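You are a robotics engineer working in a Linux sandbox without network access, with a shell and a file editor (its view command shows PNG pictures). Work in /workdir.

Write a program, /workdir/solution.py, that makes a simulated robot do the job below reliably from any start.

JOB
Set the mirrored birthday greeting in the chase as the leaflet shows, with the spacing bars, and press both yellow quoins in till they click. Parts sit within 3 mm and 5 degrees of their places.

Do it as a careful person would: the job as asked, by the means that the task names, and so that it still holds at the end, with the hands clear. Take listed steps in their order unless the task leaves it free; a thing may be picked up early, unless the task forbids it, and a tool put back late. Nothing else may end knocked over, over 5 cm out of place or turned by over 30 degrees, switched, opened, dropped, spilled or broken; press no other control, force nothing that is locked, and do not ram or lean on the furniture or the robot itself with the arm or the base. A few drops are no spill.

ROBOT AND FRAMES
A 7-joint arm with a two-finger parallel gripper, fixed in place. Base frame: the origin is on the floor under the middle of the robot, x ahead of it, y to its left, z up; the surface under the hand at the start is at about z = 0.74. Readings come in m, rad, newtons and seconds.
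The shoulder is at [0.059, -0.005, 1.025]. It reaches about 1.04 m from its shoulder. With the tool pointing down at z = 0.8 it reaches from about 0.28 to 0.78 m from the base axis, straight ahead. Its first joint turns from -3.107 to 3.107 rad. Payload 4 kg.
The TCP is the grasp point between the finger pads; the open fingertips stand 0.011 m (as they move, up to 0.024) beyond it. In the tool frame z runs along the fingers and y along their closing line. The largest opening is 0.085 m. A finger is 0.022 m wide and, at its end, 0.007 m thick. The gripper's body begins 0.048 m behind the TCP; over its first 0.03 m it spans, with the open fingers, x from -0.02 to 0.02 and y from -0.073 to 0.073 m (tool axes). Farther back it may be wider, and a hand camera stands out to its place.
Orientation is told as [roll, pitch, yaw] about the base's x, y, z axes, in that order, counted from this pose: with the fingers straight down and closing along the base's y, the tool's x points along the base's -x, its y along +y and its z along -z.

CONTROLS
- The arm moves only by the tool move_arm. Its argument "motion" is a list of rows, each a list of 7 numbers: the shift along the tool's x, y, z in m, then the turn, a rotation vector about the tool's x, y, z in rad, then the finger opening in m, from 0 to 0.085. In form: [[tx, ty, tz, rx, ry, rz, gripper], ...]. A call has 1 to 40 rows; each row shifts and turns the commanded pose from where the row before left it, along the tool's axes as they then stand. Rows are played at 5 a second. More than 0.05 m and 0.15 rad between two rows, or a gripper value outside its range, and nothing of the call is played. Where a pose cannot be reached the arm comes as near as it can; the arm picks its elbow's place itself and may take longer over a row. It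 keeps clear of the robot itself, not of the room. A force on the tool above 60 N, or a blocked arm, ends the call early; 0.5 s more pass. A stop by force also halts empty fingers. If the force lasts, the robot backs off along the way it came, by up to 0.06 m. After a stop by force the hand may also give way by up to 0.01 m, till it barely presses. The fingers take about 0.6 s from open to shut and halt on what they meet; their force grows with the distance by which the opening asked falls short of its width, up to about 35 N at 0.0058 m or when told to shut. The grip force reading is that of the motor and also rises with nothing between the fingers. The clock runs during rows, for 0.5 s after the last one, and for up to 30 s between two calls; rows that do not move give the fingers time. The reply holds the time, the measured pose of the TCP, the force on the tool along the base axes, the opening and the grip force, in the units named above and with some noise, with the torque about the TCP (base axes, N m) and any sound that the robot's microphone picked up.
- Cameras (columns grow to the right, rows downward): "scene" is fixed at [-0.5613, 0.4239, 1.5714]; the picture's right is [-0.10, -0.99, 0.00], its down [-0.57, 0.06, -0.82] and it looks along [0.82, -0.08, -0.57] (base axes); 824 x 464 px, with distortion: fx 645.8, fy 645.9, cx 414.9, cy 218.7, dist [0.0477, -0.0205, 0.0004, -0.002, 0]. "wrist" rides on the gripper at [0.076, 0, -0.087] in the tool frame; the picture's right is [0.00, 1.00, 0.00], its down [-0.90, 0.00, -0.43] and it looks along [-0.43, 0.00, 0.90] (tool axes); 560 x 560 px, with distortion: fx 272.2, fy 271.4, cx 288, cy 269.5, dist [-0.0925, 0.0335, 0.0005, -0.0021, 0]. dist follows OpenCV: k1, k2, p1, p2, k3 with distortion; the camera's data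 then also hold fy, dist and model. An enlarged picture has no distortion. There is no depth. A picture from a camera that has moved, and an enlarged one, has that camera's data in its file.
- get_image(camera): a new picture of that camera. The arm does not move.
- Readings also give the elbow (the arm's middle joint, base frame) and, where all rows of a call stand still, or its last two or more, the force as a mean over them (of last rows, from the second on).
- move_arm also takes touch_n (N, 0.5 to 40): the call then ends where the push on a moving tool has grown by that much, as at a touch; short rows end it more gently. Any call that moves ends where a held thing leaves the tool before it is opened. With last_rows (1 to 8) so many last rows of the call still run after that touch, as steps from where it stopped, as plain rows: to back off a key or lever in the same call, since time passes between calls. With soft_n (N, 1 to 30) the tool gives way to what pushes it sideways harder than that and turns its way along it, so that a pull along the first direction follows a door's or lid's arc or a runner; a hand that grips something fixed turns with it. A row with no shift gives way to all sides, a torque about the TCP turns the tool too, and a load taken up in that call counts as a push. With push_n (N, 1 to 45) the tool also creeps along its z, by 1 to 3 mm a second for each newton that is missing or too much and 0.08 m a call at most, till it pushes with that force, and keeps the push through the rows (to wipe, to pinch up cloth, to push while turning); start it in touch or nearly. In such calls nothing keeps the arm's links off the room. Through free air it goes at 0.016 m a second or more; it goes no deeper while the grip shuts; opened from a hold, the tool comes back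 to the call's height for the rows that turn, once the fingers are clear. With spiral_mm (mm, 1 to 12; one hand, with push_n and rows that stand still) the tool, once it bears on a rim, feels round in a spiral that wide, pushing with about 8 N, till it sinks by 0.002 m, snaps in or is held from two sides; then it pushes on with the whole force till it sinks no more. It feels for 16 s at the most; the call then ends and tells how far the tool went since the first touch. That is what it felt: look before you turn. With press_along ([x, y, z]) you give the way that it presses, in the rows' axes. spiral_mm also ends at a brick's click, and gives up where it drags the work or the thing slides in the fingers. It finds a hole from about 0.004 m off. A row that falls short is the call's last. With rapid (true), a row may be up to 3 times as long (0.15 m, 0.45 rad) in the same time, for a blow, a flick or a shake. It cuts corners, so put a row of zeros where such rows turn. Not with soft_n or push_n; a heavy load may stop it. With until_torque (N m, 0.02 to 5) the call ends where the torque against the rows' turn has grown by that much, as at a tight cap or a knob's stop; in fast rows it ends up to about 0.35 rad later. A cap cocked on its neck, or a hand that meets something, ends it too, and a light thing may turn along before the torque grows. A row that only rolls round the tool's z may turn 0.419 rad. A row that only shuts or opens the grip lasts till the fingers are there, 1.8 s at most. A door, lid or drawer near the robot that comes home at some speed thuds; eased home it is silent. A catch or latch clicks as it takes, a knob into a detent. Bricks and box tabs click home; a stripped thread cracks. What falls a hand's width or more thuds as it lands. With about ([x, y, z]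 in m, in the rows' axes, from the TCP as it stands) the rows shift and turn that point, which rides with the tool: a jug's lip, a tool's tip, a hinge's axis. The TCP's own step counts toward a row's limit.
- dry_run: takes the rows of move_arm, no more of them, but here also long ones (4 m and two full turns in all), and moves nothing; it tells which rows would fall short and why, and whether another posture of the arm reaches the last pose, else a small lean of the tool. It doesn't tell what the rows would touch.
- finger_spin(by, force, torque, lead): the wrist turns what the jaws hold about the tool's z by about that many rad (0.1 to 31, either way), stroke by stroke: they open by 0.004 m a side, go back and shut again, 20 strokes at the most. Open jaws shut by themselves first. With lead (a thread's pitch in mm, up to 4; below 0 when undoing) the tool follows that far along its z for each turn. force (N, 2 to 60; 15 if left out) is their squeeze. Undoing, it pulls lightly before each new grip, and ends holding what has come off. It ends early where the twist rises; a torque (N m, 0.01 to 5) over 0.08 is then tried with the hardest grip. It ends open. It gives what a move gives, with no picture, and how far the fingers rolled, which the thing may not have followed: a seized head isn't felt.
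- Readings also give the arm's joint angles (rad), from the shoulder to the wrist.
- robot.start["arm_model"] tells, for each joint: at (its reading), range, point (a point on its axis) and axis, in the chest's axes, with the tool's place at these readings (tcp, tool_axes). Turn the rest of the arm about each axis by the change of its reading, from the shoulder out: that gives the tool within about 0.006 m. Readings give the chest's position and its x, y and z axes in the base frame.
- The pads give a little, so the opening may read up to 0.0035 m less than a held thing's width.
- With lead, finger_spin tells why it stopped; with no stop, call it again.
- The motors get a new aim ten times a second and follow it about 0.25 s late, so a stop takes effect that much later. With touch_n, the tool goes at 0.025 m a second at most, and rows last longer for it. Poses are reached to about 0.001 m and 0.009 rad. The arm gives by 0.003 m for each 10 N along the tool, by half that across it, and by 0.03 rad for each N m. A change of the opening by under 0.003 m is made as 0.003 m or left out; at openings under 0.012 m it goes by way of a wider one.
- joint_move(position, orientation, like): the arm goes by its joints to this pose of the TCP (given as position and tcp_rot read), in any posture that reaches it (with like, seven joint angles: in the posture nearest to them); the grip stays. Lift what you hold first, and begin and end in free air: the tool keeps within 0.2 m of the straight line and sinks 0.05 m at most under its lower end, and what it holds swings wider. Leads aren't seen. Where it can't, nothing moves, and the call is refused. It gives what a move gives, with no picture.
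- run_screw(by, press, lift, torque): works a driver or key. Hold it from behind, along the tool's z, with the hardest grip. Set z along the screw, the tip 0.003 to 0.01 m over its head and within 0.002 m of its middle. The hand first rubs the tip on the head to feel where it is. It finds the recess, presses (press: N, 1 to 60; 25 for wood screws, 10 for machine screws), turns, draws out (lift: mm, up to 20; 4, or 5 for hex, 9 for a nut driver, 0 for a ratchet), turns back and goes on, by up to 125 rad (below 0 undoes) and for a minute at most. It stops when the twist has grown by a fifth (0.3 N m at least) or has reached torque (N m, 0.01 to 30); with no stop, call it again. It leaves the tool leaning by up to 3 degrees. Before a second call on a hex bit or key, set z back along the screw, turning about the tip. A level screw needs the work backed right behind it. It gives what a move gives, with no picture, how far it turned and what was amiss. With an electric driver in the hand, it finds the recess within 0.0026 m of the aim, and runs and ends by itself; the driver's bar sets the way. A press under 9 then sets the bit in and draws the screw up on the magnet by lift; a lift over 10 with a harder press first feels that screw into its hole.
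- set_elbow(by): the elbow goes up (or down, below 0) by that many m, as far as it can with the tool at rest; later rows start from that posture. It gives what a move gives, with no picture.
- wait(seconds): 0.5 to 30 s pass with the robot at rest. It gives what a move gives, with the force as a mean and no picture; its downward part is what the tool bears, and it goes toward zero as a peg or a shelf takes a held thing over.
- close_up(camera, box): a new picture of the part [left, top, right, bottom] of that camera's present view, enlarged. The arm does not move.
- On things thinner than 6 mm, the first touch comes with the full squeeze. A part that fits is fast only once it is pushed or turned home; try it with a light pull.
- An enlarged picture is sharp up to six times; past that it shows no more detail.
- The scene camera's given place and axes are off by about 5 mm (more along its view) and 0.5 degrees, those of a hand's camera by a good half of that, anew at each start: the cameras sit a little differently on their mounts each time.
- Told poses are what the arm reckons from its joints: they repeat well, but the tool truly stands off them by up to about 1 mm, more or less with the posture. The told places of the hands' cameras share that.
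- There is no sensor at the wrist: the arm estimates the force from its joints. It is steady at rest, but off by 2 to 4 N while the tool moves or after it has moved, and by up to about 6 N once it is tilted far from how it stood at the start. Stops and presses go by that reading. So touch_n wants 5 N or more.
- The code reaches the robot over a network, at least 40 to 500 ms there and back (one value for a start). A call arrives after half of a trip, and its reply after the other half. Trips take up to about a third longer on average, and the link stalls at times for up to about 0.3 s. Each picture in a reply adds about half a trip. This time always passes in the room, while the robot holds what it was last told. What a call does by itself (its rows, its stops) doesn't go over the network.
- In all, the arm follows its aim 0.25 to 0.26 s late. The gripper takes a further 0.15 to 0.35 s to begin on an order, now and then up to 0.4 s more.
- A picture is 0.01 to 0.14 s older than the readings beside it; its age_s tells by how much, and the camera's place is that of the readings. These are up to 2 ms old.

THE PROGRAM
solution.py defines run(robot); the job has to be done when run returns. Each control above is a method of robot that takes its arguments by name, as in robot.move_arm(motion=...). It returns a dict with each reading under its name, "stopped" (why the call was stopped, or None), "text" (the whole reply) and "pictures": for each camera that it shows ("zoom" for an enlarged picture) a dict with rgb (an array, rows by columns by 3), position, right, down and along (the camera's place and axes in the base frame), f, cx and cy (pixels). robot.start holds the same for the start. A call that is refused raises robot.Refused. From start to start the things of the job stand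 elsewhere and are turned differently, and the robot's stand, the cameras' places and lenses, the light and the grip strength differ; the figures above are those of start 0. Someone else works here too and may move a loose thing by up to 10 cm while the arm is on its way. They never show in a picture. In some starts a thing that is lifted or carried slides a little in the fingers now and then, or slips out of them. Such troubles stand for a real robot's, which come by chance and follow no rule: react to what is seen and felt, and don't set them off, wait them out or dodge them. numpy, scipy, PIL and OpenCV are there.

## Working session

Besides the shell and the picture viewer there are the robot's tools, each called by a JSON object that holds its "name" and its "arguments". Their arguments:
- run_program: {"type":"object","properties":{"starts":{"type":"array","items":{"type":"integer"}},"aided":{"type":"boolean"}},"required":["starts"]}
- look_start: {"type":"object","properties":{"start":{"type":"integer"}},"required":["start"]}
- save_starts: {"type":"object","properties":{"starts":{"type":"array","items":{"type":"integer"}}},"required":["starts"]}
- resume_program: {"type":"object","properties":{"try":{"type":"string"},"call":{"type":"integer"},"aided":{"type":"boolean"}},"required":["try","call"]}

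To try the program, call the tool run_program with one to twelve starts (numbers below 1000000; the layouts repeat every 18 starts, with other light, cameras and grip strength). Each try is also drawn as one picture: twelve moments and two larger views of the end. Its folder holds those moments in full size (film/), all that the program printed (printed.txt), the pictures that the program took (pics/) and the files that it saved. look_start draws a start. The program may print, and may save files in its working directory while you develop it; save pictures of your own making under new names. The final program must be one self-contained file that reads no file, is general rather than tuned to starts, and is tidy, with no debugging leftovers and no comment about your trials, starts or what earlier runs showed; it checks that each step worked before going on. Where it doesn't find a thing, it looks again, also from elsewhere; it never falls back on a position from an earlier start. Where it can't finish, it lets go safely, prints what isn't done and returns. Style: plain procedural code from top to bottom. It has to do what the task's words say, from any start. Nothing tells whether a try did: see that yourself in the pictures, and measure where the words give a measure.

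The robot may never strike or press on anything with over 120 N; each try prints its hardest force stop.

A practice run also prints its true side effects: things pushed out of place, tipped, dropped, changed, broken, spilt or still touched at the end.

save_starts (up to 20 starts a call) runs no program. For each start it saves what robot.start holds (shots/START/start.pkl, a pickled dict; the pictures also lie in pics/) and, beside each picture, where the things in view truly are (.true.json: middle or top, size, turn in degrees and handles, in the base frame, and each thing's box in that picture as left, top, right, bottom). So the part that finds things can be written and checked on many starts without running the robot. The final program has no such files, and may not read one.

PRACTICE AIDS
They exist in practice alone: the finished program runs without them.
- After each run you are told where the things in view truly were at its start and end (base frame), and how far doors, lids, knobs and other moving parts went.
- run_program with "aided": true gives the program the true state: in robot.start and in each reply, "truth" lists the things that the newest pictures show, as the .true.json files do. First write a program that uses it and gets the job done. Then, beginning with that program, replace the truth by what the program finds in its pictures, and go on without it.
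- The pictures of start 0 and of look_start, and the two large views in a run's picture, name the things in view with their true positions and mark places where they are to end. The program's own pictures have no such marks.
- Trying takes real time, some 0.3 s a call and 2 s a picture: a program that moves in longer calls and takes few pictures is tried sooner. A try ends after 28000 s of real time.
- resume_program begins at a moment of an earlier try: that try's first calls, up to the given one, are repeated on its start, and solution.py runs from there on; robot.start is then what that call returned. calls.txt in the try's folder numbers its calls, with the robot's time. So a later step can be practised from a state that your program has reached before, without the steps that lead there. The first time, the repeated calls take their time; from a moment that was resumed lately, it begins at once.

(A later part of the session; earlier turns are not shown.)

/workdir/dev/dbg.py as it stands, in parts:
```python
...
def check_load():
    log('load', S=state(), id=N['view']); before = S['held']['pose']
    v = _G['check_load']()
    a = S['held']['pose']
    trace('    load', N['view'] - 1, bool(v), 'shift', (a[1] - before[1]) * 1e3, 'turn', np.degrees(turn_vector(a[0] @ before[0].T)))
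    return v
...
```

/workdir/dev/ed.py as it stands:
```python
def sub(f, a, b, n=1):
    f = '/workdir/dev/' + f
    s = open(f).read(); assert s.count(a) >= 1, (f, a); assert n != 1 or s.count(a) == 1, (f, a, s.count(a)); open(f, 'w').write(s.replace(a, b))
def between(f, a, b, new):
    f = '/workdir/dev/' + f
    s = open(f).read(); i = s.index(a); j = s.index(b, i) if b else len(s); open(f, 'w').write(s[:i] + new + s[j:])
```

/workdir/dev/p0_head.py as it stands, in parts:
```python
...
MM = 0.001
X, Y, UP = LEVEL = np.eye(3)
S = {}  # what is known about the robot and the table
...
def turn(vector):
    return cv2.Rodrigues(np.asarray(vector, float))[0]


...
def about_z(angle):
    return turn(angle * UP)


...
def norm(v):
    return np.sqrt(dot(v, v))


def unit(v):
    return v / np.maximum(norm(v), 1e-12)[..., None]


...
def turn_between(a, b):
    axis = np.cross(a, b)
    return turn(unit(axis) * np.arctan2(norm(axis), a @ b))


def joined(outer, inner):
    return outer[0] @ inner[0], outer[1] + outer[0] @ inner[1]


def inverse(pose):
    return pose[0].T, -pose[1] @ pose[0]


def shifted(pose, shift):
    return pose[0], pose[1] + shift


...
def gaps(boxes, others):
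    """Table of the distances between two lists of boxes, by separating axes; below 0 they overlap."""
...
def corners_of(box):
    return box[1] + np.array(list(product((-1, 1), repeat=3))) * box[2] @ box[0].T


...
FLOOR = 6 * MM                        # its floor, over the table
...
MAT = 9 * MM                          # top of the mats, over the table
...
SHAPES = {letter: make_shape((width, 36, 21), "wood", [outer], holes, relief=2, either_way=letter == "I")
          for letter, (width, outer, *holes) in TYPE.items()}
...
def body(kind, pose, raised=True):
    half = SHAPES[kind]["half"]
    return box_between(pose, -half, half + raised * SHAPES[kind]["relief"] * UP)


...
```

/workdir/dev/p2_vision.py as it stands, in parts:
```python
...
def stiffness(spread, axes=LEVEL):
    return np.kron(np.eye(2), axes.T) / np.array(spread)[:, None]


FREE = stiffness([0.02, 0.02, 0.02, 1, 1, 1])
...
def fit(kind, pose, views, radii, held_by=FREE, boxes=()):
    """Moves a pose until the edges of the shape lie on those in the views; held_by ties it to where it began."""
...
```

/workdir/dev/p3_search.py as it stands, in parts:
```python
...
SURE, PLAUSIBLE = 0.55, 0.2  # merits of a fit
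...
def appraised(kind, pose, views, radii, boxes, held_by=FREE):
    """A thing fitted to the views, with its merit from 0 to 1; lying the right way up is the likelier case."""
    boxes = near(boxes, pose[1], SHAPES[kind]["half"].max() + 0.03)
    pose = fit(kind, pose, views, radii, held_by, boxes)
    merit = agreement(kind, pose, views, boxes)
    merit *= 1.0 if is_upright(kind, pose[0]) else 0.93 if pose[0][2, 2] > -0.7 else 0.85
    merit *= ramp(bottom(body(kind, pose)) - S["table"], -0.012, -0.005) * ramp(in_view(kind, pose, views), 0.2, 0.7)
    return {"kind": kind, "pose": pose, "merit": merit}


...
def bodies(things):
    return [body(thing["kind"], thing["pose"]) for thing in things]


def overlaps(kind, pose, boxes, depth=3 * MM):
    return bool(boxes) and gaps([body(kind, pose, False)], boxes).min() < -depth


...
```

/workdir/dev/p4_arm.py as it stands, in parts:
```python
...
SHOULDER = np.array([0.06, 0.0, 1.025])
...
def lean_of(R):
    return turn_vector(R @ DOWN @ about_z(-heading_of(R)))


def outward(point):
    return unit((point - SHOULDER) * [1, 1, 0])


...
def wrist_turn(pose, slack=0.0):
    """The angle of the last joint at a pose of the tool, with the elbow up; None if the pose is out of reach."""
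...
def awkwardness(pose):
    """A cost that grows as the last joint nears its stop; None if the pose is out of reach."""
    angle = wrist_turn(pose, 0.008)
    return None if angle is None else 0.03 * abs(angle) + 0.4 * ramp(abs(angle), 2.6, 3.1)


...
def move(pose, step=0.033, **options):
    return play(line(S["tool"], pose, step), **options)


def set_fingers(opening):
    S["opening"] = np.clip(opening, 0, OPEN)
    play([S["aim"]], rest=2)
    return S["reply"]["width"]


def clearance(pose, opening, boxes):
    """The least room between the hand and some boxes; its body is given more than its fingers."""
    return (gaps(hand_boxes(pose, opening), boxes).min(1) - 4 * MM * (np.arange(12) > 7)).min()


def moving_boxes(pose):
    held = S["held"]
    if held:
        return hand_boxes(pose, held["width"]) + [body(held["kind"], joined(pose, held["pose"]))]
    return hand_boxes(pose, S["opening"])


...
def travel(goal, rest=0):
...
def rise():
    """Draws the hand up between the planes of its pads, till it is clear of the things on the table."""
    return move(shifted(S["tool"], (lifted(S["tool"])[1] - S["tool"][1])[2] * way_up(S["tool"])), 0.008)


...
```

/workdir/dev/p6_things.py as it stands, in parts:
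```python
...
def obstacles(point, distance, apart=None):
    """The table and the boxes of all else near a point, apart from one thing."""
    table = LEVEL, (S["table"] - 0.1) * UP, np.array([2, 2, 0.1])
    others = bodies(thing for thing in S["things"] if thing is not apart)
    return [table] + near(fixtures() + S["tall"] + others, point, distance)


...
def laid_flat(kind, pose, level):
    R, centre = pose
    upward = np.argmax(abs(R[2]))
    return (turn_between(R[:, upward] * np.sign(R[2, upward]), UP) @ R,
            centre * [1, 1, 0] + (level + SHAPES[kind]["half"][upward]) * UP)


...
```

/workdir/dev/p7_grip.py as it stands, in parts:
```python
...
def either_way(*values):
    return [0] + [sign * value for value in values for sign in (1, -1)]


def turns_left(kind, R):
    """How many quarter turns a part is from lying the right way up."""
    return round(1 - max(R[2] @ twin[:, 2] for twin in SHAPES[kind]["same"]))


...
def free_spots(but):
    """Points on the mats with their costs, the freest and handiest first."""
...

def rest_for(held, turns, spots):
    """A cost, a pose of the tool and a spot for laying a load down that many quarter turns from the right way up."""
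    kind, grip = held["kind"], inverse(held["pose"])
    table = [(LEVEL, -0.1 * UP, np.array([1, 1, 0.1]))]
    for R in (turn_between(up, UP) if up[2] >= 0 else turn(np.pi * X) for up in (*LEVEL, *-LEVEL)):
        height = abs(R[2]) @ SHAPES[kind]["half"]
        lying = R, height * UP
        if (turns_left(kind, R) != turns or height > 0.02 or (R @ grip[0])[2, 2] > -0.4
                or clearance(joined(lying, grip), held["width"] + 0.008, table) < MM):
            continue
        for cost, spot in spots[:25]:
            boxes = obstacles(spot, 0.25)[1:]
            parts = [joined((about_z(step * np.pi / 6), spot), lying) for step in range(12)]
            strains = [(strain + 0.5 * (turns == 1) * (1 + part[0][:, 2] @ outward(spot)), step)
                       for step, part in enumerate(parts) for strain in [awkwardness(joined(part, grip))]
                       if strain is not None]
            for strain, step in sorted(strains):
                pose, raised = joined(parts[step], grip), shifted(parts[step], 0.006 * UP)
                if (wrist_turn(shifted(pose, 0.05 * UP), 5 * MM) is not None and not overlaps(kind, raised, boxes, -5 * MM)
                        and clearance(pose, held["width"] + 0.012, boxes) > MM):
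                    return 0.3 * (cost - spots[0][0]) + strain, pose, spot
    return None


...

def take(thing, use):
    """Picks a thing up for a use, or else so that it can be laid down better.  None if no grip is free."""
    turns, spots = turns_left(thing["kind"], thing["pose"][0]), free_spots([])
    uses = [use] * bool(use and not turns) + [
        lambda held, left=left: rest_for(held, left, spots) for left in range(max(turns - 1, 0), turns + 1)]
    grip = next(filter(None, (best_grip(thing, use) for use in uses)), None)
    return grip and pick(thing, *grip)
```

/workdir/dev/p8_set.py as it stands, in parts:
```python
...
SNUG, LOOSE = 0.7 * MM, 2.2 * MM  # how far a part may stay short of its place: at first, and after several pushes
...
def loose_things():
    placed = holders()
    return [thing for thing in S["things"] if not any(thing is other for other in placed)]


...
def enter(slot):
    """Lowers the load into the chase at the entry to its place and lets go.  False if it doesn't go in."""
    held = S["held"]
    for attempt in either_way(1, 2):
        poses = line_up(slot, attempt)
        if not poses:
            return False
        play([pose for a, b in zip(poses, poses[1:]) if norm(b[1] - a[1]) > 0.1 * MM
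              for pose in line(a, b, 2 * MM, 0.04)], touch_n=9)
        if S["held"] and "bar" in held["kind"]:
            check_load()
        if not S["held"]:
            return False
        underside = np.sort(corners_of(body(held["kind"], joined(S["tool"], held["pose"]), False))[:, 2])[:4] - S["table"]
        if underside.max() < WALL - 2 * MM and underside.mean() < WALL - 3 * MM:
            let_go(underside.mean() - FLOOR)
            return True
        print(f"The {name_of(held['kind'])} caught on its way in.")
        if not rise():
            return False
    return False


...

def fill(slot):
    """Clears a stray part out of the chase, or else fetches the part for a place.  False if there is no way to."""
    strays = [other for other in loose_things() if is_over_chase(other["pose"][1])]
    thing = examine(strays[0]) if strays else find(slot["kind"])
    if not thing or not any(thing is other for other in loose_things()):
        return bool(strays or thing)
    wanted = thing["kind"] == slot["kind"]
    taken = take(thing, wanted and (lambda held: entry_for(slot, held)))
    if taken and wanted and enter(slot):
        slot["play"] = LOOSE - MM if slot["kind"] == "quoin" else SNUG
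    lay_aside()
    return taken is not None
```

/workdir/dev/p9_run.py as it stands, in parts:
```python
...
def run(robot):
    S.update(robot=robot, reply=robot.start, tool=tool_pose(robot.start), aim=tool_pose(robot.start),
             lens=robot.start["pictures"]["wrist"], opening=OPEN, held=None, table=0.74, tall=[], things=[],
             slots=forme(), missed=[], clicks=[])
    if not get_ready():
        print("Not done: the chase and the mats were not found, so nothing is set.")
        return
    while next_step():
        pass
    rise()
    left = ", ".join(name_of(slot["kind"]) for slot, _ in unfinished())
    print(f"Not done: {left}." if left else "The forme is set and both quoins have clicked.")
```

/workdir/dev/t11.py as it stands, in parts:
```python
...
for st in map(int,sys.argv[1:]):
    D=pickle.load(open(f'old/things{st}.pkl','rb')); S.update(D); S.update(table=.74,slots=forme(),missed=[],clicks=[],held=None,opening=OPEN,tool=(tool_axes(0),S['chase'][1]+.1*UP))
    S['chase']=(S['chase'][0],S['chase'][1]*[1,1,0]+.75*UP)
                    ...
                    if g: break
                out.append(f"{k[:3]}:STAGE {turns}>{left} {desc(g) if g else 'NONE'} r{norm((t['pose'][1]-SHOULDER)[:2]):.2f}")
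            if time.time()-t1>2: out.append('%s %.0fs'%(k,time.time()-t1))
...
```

{"name": "run_program", "arguments": {"starts": [24,25,33]}}

```text
start 24: the program ran to its end; ended at 170 s after 77 calls; force stops 0; side effects: none; picture: runs/022_start24/film.png
truly, at the start (base frame, m): steel chase middle [0.527, -0.129, 0.75], turned -41.0 degrees; star block middle [0.327, -0.539, 0.752], turned -112.0 degrees; letter h block middle [0.43, 0.161, 0.761], turned -70.0 degrees; letter a block middle [0.387, 0.226, 0.761], turned 3.0 degrees; letter p block middle [0.594, 0.167, 0.761], turned 125.0 degrees; letter p block middle [0.31, -0.437, 0.752], turned -111.0 degrees; letter y block middle [0.598, 0.274, 0.761], turned -50.0 degrees; star block middle [0.475, 0.051, 0.761], turned -44.0 degrees; letter b block middle [0.499, 0.128, 0.761], turned -19.0 degrees; letter i block middle [0.526, 0.222, 0.761], turned -169.0 degrees; letter r block middle [0.465, -0.506, 0.761], turned -83.0 degrees; letter t block middle [0.337, 0.146, 0.752], turned 45.0 degrees; letter h block middle [0.563, 0.099, 0.761], turned 66.0 degrees; letter d block middle [0.396, -0.355, 0.761], turned 69.0 degrees; letter a block middle [0.412, 0.062, 0.761], turned 1.0 degrees; letter y block middle [0.554, 0.035, 0.761], turned 121.0 degrees
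truly, at the end (base frame, m): steel chase middle [0.527, -0.129, 0.75], turned -41.0 degrees; star block middle [0.327, -0.539, 0.752], turned -112.0 degrees; letter h block middle [0.43, 0.161, 0.761], turned -70.0 degrees; letter a block middle [0.387, 0.226, 0.761], turned 3.0 degrees; letter p block middle [0.594, 0.167, 0.761], turned 125.0 degrees; letter p block middle [0.31, -0.437, 0.752], turned -111.0 degrees; letter y block middle [0.598, 0.274, 0.761], turned -50.0 degrees; star block middle [0.475, 0.051, 0.761], turned -44.0 degrees; letter b block middle [0.499, 0.128, 0.761], turned -19.0 degrees; letter i block middle [0.526, 0.222, 0.761], turned -169.0 degrees; letter r block middle [0.465, -0.506, 0.761], turned -83.0 degrees; letter t block middle [0.337, 0.146, 0.752], turned 45.0 degrees; letter h block middle [0.563, 0.099, 0.761], turned 66.0 degrees; letter d block middle [0.396, -0.355, 0.761], turned 69.0 degrees; letter a block middle [0.412, 0.062, 0.761], turned 1.0 degrees; letter y block middle [0.554, 0.035, 0.761], turned 121.0 degrees
red:0.78 at(470.3,-340.7,15.8) y179.9 t178
bro:0.58 at(580.5,-412.5,15.5) y90.9 t0
sil:0.90 at(528.7,-412.8,15.5) y89.0 t4
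quo:0.82 at(470.3,-424.9,18.1) y90.0 t0
Not done: star block, letter H, letter A, letter P, letter P, letter Y, star block, brown bar, letter B, letter I, letter R, letter T, letter H, letter D, letter A, letter Y, red bar, silver bar, quoin, quoin.
steps 0 calls 77 views 33 cpu 16

start 25: the program ran to its end; ended at 171 s after 80 calls; force stops 0; side effects: none; picture: runs/022_start25/film.png
truly, at the start (base frame, m): steel chase middle [0.492, -0.071, 0.75], turned -91.0 degrees; star block middle [0.344, -0.522, 0.752], turned -85.0 degrees; letter h block middle [0.504, 0.226, 0.761], turned -96.0 degrees; letter a block middle [0.402, 0.293, 0.761], turned -88.0 degrees; letter p block middle [0.576, 0.216, 0.761], turned -78.0 degrees; letter p block middle [0.306, -0.329, 0.752], turned 88.0 degrees; letter y block middle [0.573, 0.163, 0.761], turned -30.0 degrees; star block middle [0.506, 0.122, 0.761], turned -157.0 degrees; letter b block middle [0.568, 0.099, 0.761], turned -51.0 degrees; letter i block middle [0.484, 0.279, 0.761], turned -171.0 degrees; letter r block middle [0.314, -0.439, 0.752], turned -124.0 degrees; letter t block middle [0.55, 0.299, 0.761], turned 10.0 degrees; letter h block middle [0.629, 0.302, 0.752], turned -2.0 degrees; letter d block middle [0.41, -0.259, 0.761], turned -58.0 degrees; letter a block middle [0.434, 0.112, 0.761], turned 146.0 degrees; letter y block middle [0.45, 0.174, 0.761], turned 147.0 degrees
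truly, at the end (base frame, m): steel chase middle [0.492, -0.071, 0.75], turned -91.0 degrees; star block middle [0.344, -0.522, 0.752], turned -85.0 degrees; letter h block middle [0.504, 0.226, 0.761], turned -96.0 degrees; letter a block middle [0.402, 0.293, 0.761], turned -88.0 degrees; letter p block middle [0.306, -0.329, 0.752], turned 88.0 degrees; star block middle [0.506, 0.122, 0.761], turned -157.0 degrees; letter i block middle [0.484, 0.279, 0.761], turned -171.0 degrees; letter r block middle [0.314, -0.439, 0.752], turned -124.0 degrees; letter d block middle [0.41, -0.259, 0.761], turned -58.0 degrees; letter a block middle [0.434, 0.112, 0.761], turned 146.0 degrees; letter y block middle [0.45, 0.174, 0.761], turned 147.0 degrees; brown spacing bar middle [0.58, -0.363, 0.756], turned -89.0 degrees; red spacing bar middle [0.5, -0.213, 0.748], turned 75.0 degrees; silver spacing bar middle [0.528, -0.363, 0.756], turned -91.0 degrees; yellow quoin middle [0.421, -0.336, 0.757], turned -71.0 degrees; yellow quoin middle [0.412, -0.403, 0.757], turned 135.0 degrees
red:0.68 at(499.4,-214.5,8.5) y-30.2 t90
bro:0.60 at(579.8,-364.1,16.4) y90.9 t1
sil:0.95 at(528.2,-364.0,15.7) y89.0 t3
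quo:0.88 at(411.3,-404.2,18.4) y134.5 t0
Not done: star block, letter H, letter A, letter P, letter P, letter Y, star block, brown bar, letter B, letter I, letter R, letter T, letter H, letter D, letter A, letter Y, red bar, silver bar, quoin, quoin.
steps 0 calls 80 views 35 cpu 16

start 33: the program ran to its end; ended at 200 s after 83 calls; force stops 0; side effects: none; picture: runs/022_start33/film.png
truly, at the start (base frame, m): steel chase middle [0.52, -0.032, 0.75], turned 131.0 degrees; star block middle [0.38, -0.272, 0.761], turned -5.0 degrees; letter h block middle [0.492, 0.284, 0.761], turned -96.0 degrees; letter a block middle [0.353, 0.305, 0.752], turned 179.0 degrees; letter p block middle [0.59, 0.297, 0.761], turned -167.0 degrees; letter p block middle [0.416, -0.473, 0.752], turned 173.0 degrees; letter y block middle [0.53, 0.377, 0.761], turned -100.0 degrees; star block middle [0.533, 0.139, 0.761], turned -76.0 degrees; letter b block middle [0.605, 0.24, 0.761], turned -2.0 degrees; letter i block middle [0.493, 0.236, 0.761], turned 67.0 degrees; letter r block middle [0.45, -0.352, 0.761], turned 11.0 degrees; letter t block middle [0.552, 0.231, 0.761], turned -68.0 degrees; letter h block middle [0.61, 0.393, 0.757], turned -162.0 degrees; letter d block middle [0.433, -0.229, 0.761], turned -3.0 degrees; letter a block middle [0.382, 0.176, 0.761], turned 85.0 degrees; letter y block middle [0.433, 0.392, 0.756], turned 93.0 degrees
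truly, at the end (base frame, m): steel chase middle [0.52, -0.032, 0.75], turned 131.0 degrees; star block middle [0.38, -0.272, 0.761], turned -5.0 degrees; letter h block middle [0.492, 0.284, 0.761], turned -96.0 degrees; letter a block middle [0.353, 0.305, 0.752], turned 179.0 degrees; letter p block middle [0.416, -0.473, 0.752], turned 173.0 degrees; letter y block middle [0.53, 0.377, 0.761], turned -100.0 degrees; star block middle [0.533, 0.139, 0.761], turned -76.0 degrees; letter b block middle [0.605, 0.24, 0.761], turned -2.0 degrees; letter i block middle [0.493, 0.236, 0.761], turned 67.0 degrees; letter r block middle [0.45, -0.352, 0.761], turned 11.0 degrees; letter d block middle [0.433, -0.229, 0.761], turned -3.0 degrees; letter a block middle [0.382, 0.176, 0.761], turned 85.0 degrees; letter y block middle [0.433, 0.392, 0.756], turned 93.0 degrees; brown spacing bar middle [0.587, -0.385, 0.756], turned 90.0 degrees; red spacing bar middle [0.435, -0.189, 0.756], turned 89.0 degrees; silver spacing bar middle [0.528, -0.313, 0.756], turned -91.0 degrees
red:0.82 at(435.2,-188.4,16.1) y-90.9 t179
bro:0.60 at(587.7,-384.1,16.6) y90.0 t1
sil:0.96 at(529.1,-312.3,16.0) y89.1 t3
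quo:0.72 at(308.7,-393.9,9.0) y36.6 t1
Not done: star block, letter H, letter A, letter P, letter P, letter Y, star block, brown bar, letter B, letter I, letter R, letter T, letter H, letter D, letter A, letter Y, red bar, silver bar, quoin, quoin.
steps 0 calls 83 views 35 cpu 18
```

```bash
cd /workdir/dev; python3 - <<'EOF'
from ed import *
between('p7_grip.py', 'def rest_for', 'def take(', '''def releases(held, turns):
    """Poses over a spot from which a load settles that many quarter turns from the right way up; with their falls.

    A bar can't be turned about its length between the fingers, so it is let go tipped, and topples the rest of the way.
    """
    kind, half, grip = held["kind"], SHAPES[held["kind"]]["half"], inverse(held["pose"])
    table = [(LEVEL, -0.1 * UP, np.array([1, 1, 0.1]))]
    for tip, up in product(either_way(0.75) if "bar" in kind else [0], (*LEVEL, *-LEVEL)):
        flat = turn_between(up, UP) if up[2] >= 0 else turn(np.pi * X)
        R = flat @ turn(tip * LEVEL[np.argmax(half)])
        if turns_left(kind, flat) == turns and abs(flat[2]) @ half < 0.02 and (R @ grip[0])[2, 2] < -0.4:
            lying = R, abs(R[2]) @ half * UP
            room = clearance(joined(lying, grip), held["width"] + (0.003 if tip else 0.008), table)
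            if tip or room > MM:
                fall = max(0.5 * MM - room, 0) + 6 * MM * S["topples"] * bool(tip)
                yield shifted(lying, fall * UP), fall


def rest_for(held, turns, spots):
    """A cost, a pose of the tool and a spot for laying a load down that many quarter turns from the right way up."""
    kind, grip = held["kind"], inverse(held["pose"])
    for (lying, fall), (cost, spot) in product(releases(held, turns), spots[:25]):
        boxes = [box for box in obstacles(spot, 0.25) if box[1][2] + box[2][2] > spot[2] + MM]
        parts = [joined((about_z(step * np.pi / 6), spot), lying) for step in range(12)]
        strains = [(strain + 0.5 * (turns == 1) * (1 + part[0][:, 2] @ outward(spot)), step)
                   for step, part in enumerate(parts) for strain in [awkwardness(joined(part, grip))] if strain is not None]
        for strain, step in sorted(strains):
            pose = joined(parts[step], grip)
            if (wrist_turn(shifted(pose, 0.05 * UP), 5 * MM) is not None and is_on_mat(body(kind, parts[step]))
                    and (not boxes or not overlaps(kind, parts[step], boxes, -8 * MM)
                         and clearance(pose, held["width"] + 0.012, boxes) > 2 * MM)):
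                return 0.3 * (cost - spots[0][0]) + strain + 200 * fall, pose, spot
    return None


def is_on_mat(box):
    return any((abs((corners_of(box) - centre) @ R)[:, :2] < half[:2] - 4 * MM).all() for R, centre, half in S["mats"])


def let_go(level):
    """Opens the fingers as far as there is room, so that the load settles on a level, and draws them up."""
    held, S["held"] = S["held"], None
    pose = joined(S["tool"], held["pose"])
    boxes = obstacles(pose[1], 0.15)
    spares = [spare for spare in (0.012, 0.007) if clearance(S["tool"], held["width"] + spare, boxes) > 0.5 * MM]
    set_fingers(held["width"] + max(spares, default=0.003))
    S["things"].append({"kind": held["kind"], "pose": laid_flat(held["kind"], pose, level), "merit": SURE})
    S["topples"] += "bar" in held["kind"] and abs(pose[0][2]).max() < 0.85
    rise()


def lay_aside():
    """Lays the load on a free spot of a mat, as nearly the right way up as the grip allows."""
    blocked = []
    while S["held"]:
        check_load()
        spots = free_spots(blocked)
        plan = next(filter(None, (rest_for(S["held"], turns, spots) for turns in range(3))), None)
        if plan and len(blocked) < 4:
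            blocked.append(plan[2])
            if not travel(shifted(plan[1], 0.03 * UP)):
                continue
            move(shifted(plan[1], -2.5 * MM * UP), 2 * MM, touch_n=6)
            if S["tool"][1][2] > plan[1][1][2] + 5 * MM:
                rise()
                continue
        else:
            move(shifted(S["tool"], (S["table"] - min(map(bottom, moving_boxes(S["tool"])))) * UP), 2 * MM, touch_n=6)
        if S["held"]:
            let_go(S["table"] + MAT)


''')
sub('p8_set.py', "let_go(underside.mean() - FLOOR)", 'let_go(S["table"] + FLOOR)')
sub('p9_run.py', "missed=[], clicks=[]", "missed=[], clicks=[], topples=0")
sub('t11.py', "clicks=[]", "clicks=[],topples=0")
sub('p8_set.py', '''    if taken and wanted and enter(slot):
        slot["play"] = LOOSE - MM if slot["kind"] == "quoin" else SNUG
''', '''    if taken and wanted and enter(slot):
        slot["play"] = LOOSE - MM if slot["kind"] == "quoin" else SNUG
    for other in neighbours(thing):
        if taken is None:
            taken = take(other, None)
''')
sub('p8_set.py', '''def fill(slot):''', '''def neighbours(thing):
    """The loose parts that may be in the way of a grip on a thing, the nearest first."""
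    others = [other for other in loose_things() if other is not thing and other["merit"] > 0.4]
    apart = gaps(bodies([thing]), bodies(others))[0] if others else []
    return [others[index] for index in np.argsort(apart) if apart[index] < 0.04]


def fill(slot):''')
sub('p3_search.py', '''    pose = fit(kind, pose, views, radii, held_by, boxes)
    merit = agreement''', '''    if kind == "silver bar" and held_by is FREE:  # its top alone doesn't tell how it is rolled
        across = unit(np.cross(UP, pose[0][:, 0]))
        pose = np.c_[pose[0][:, 0], across, np.cross(pose[0][:, 0], across)], pose[1]
        held_by = stiffness([0.02, 0.02, 0.02, 1e-3, 1, 1], pose[0])
    pose = fit(kind, pose, views, radii, held_by, boxes)
    merit = agreement''')
sub('t11.py', "r{norm((t['pose'][1]-SHOULDER)[:2]):.2f}\")", "r{norm((t['pose'][1]-SHOULDER)[:2]):.2f} \"+(f\"rest lean{np.degrees(norm(lean_of(rest_for(g[2],left,spots)[1][0]))):.0f} c{rest_for(g[2],left,spots)[0]:.2f}\" if g else ''))")
EOF
python3 t11.py 25 29 18 19 | sed 's/ | /\n    /g' | grep -E "STAGE|^[0-9]|s$"; ./mk.sh dbg.py
```

```text
25 9s bro:lean1 w12+18 tip[ 0  0 -3] drop0.5
    B:STAGE 1>1 lean2 w21+18 tip[1 0 0] r0.64 rest lean0 c0.06
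    red:STAGE 1>0 lean1 w14+12 tip[-2  0  0] r0.49 rest lean47 c0.08
    quo:STAGE 2>1 lean60 w48+18 tip[ 0  0 -7] r0.54 rest lean30 c0.08
29 8s H:STAGE 1>1 lean2 w21+18 tip[-2  0  0] r0.70 rest lean0 c0.05
    sil:STAGE 0>0 lean33 w14+12 tip[20  0  6] r0.85 rest lean30 c0.03
    quo:STAGE 1>0 lean26 w48+18 tip[0 3 4] r0.66 rest lean60 c0.07
    quo:STAGE 2>1 lean44 w48+18 tip[ 0  0 -3] r0.67 rest lean45 c0.40
18 11s push Y[0. 1.] o0 [-44.5  -3.9   4. ] h90 g12
    I:STAGE 1>1 lean0 w21+12 tip[ 2 -4  0] r0.44 rest lean0 c0.05
    quo:STAGE 2>1 lean36 w48+18 tip[ 0 -4 -7] r0.69 rest lean60 c0.49
    quo:STAGE 2>2 lean1 w16+18 tip[0 0 2] r0.63 rest lean0 c0.00
    quoin 3s
19 8s Y:lean0 w36+6 tip[0 0 1] drop0.5
    quo:STAGE 2>1 lean40 w48+18 tip[ 0 -4 -6] r0.59 rest lean60 c0.48
    quoin 2s
1783 /workdir/solution.py
```

```bash
cd /workdir/dev && ls && wc -l p*.py dbg.py && cat mk.sh && cat dbg.py && cat tr.sh
```

```text
cal.pkl
data.py
dbg.py
ed.py
j_bars.py
j_collect.py
j_drag.py
j_probe.py
j_stop.py
mk.sh
mont.py
off.py
old
p0_head.py
p2_vision.py
p3_search.py
p4_arm.py
p5_look.py
p6_things.py
p7_grip.py
p8_set.py
p9_run.py
t10.py
t11.py
t12.py
t13.py
t14.py
t15.py
t16.py
t17.py
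t2.py
t3.py
t4.py
t5.py
t6.py
t7.py
t8.py
t9.py
tr.sh
  269 p0_head.py
  213 p2_vision.py
  280 p3_search.py
  196 p4_arm.py
  104 p5_look.py
  140 p6_things.py
  189 p7_grip.py
  244 p8_set.py
   48 p9_run.py
  100 dbg.py
 1783 total
#!/bin/bash
cd /workdir/dev
cat $(ls p[0-9]_*.py) "$@" > /workdir/solution.py && python3 -m py_compile /workdir/solution.py && wc -l /workdir/solution.py


import pickle, time, copy, traceback, base64
np.set_printoptions(suppress=True, precision=2, linewidth=200)
_G = dict(globals())
LOGF, TRACE = open('log.pkl', 'wb'), open('trace.txt', 'w')
N = dict(call=0, view=0, step=0)
def state():
    return {k: v for k, v in S.items() if k not in ('robot', 'lens', 'reply')}
def log(what, **k):
    pickle.dump(dict(k, what=what, call=N['call']), LOGF); LOGF.flush()
def trace(*a):
    _print(*a, file=TRACE, flush=True)
_print = print
def print(*a):
    _print(*a); trace('PRINT', *a); N['prints'] = N.get('prints', 0) + 1
def told(t):
    if not t: return str(t)
    R, c = t['pose']
    if S.get('chase') and is_over_chase(c):
        R, c = in_chase(t['pose']); w = 'in'
    else: c = c - S['table'] * UP; w = 'at'
    return f"{t['kind'][:3]}:{t.get('merit', 0):.2f} {w}({c[0]*1e3:.1f},{c[1]*1e3:.1f},{c[2]*1e3:.1f}) y{np.degrees(np.arctan2(R[1,0],R[0,0])):.1f} t{np.degrees(np.arccos(np.clip(R[2,2],-1,1))):.0f}"
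class Counting:
    def __init__(self, robot): self.robot, self.start, self.Refused = robot, robot.start, robot.Refused
    def __getattr__(self, name):
        def f(**k):
            r = getattr(self.robot, name)(**k); N['call'] += 1; return r
        return f
def view_of(picture, hand=()):
    view = _G['view_of'](picture, hand)
    view['id'] = N['view']; N['view'] += 1
    log('view', id=view['id'], picture=dict(picture, rgb=cv2.imencode('.png', picture['rgb'])[1]), hand=list(hand), tool=S['tool'], mount=S['mount'])
    return view
def call(control, **arguments):
    r = _G['call'](control, **arguments)
    p = in_chase(S['tool'])[1] if S.get('chase') and is_over_chase(S['tool'][1]) else S['tool'][1]
    trace('      ', N['call'], control[:4], len(arguments.get('motion', [])), *[f'{k}={v}' for k, v in arguments.items() if k in ('touch_n', 'push_n')], 't', r['time_s'], 'p', np.round(p * 1e3, 1), 'F', r['ft_force'], 'w', r['width'], 'j', np.round(np.array(r['joint angles'])[[2, 6]], 2), (r['stopped'] or '')[:70], r.get('heard') or '')
    return r
def revise(views, middle, span):
    log('revise', S=state(), ids=[v['id'] for v in views], middle=middle, span=span)
    old = list(S['things']); t0 = time.process_time()
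    _G['revise'](views, middle, span)
    new = [t for t in S['things'] if not any(t is o for o in old)]
    trace('    revise', [v['id'] for v in views], f'{span:.2f} {time.process_time()-t0:.1f}s', len(old), '>', len(S['things']), ' | '.join(map(told, new)))
def check_load():
    log('load', S=state(), id=N['view']); before = S['held']['pose']
    v = _G['check_load']()
    a = S['held']['pose']
    trace('    load', N['view'] - 1, bool(v), 'shift', (a[1] - before[1]) * 1e3, 'turn', np.degrees(turn_vector(a[0] @ before[0].T)))
    return v
def follow_chase(pose):
    d = in_chase(pose); trace('    chase', d[1][:2] * 1e3, f'{np.degrees(turn_vector(d[0])[2]):.2f}')
    _G['follow_chase'](pose)
def pick(thing, pose, opening, held):
    g = inverse(held['pose'])
    trace('  pick', told(thing), f"lean {np.degrees(norm(lean_of(pose[0]))):.0f} w {held['width']*1e3:.0f} open {opening*1e3:.0f} askew {held['askew']} tip", (g[1] + g[0][:, 2] * fingertip(held['width'])) * 1e3)
    r = _G['pick'](thing, pose, opening, held); trace('  picked', r); return r
def traced(name, show=lambda r: r):
    def f(*a, **k):
        r = _G[name](*a, **k); trace('  ' + name, show(r)); return r
    globals()[name] = f
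traced('examine', told); traced('find', told); traced('enter'); traced('lay_aside'); traced('inspect_chase'); traced('gauge', lambda r: (r, S['table'], S['mount'][1] * 1e3, S['chase'][1]))
traced('drag_for', lambda r: r and r[3]); traced('take')
traced('push_for', lambda r: r and (r[0], in_chase(r[1])[1] * 1e3 - (fingertip(r[0]) * 1e3 - 4) * UP, r[2] @ S['chase'][0] * 1e3, round(np.degrees(heading_of(in_chase(r[1])[0])))))
def next_step():
    log('step', S=state(), step=N['step'])
    left = unfinished()
    if left: trace('STEP', N['step'], 'call', N['call'], 'slot', [k is left[0][0] for k in S['slots']].index(True), left[0][0]['kind'], told(left[0][1]), left[0][1] and offsets(left[0][1], left[0][0]).min(0) * 1e3, f'cpu {time.process_time():.0f}')
    N['step'] += 1
    if left and STOP(left[0][0], left[0][1]) or N.get('prints', 0) > 12 or N['step'] > 70: return False
    return _G['next_step']()
STOP = lambda slot, thing: False
def events(name):
    f = open(name, 'rb')
    while True:
        try: yield pickle.load(f)
        except Exception: return
def resume(robot):
    import glob
    name, hit = glob.glob(f'/workdir/runs/{RES[0]}*/log.pkl')[0], RES[1]
    E = [e for e in events(name) if e['what'] == 'lens' or e['what'] == 'step' and e['step'] == hit]
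    lens, e = E[0]['lens'], E[1]; log('lens', lens=lens); trace('RESUME', name, hit)
    S.update(e['S']); N.update(call=e['call'], step=hit)
    S.update(robot=robot, lens=lens, reply=robot.start); aim = S['aim']
    call('wait', seconds=0.5); S['aim'] = aim
def BODY(robot):
    while next_step():
        pass
    rise(); print('left:', [slot['kind'] for slot, _ in unfinished()])
def run(robot):
    robot = Counting(robot)
    try:
        if robot.start['time_s'] > 5: resume(robot); BODY(robot)
        else:
            log('lens', lens=robot.start['pictures']['wrist']); _G['run'](robot)
    except Exception:
        print(traceback.format_exc())
    log('end', S=state())
    print('steps', N['step'], 'calls', N['call'], 'views', N['view'], f'cpu {time.process_time():.0f}')
#!/bin/bash
# short digest of a run's trace
f=$(ls -d /workdir/runs/$1*/trace.txt | head -1)
grep -v "^       " $f | grep -vE "revise|inspect_chase True|lay_aside None|  find |picked True|enter True|take True" | awk '/^    chase/{gsub(/[\[\]]/," "); if ($2*$2+$3*$3>0.6) print; next} {print}' | cut -c1-${2:-170}
```

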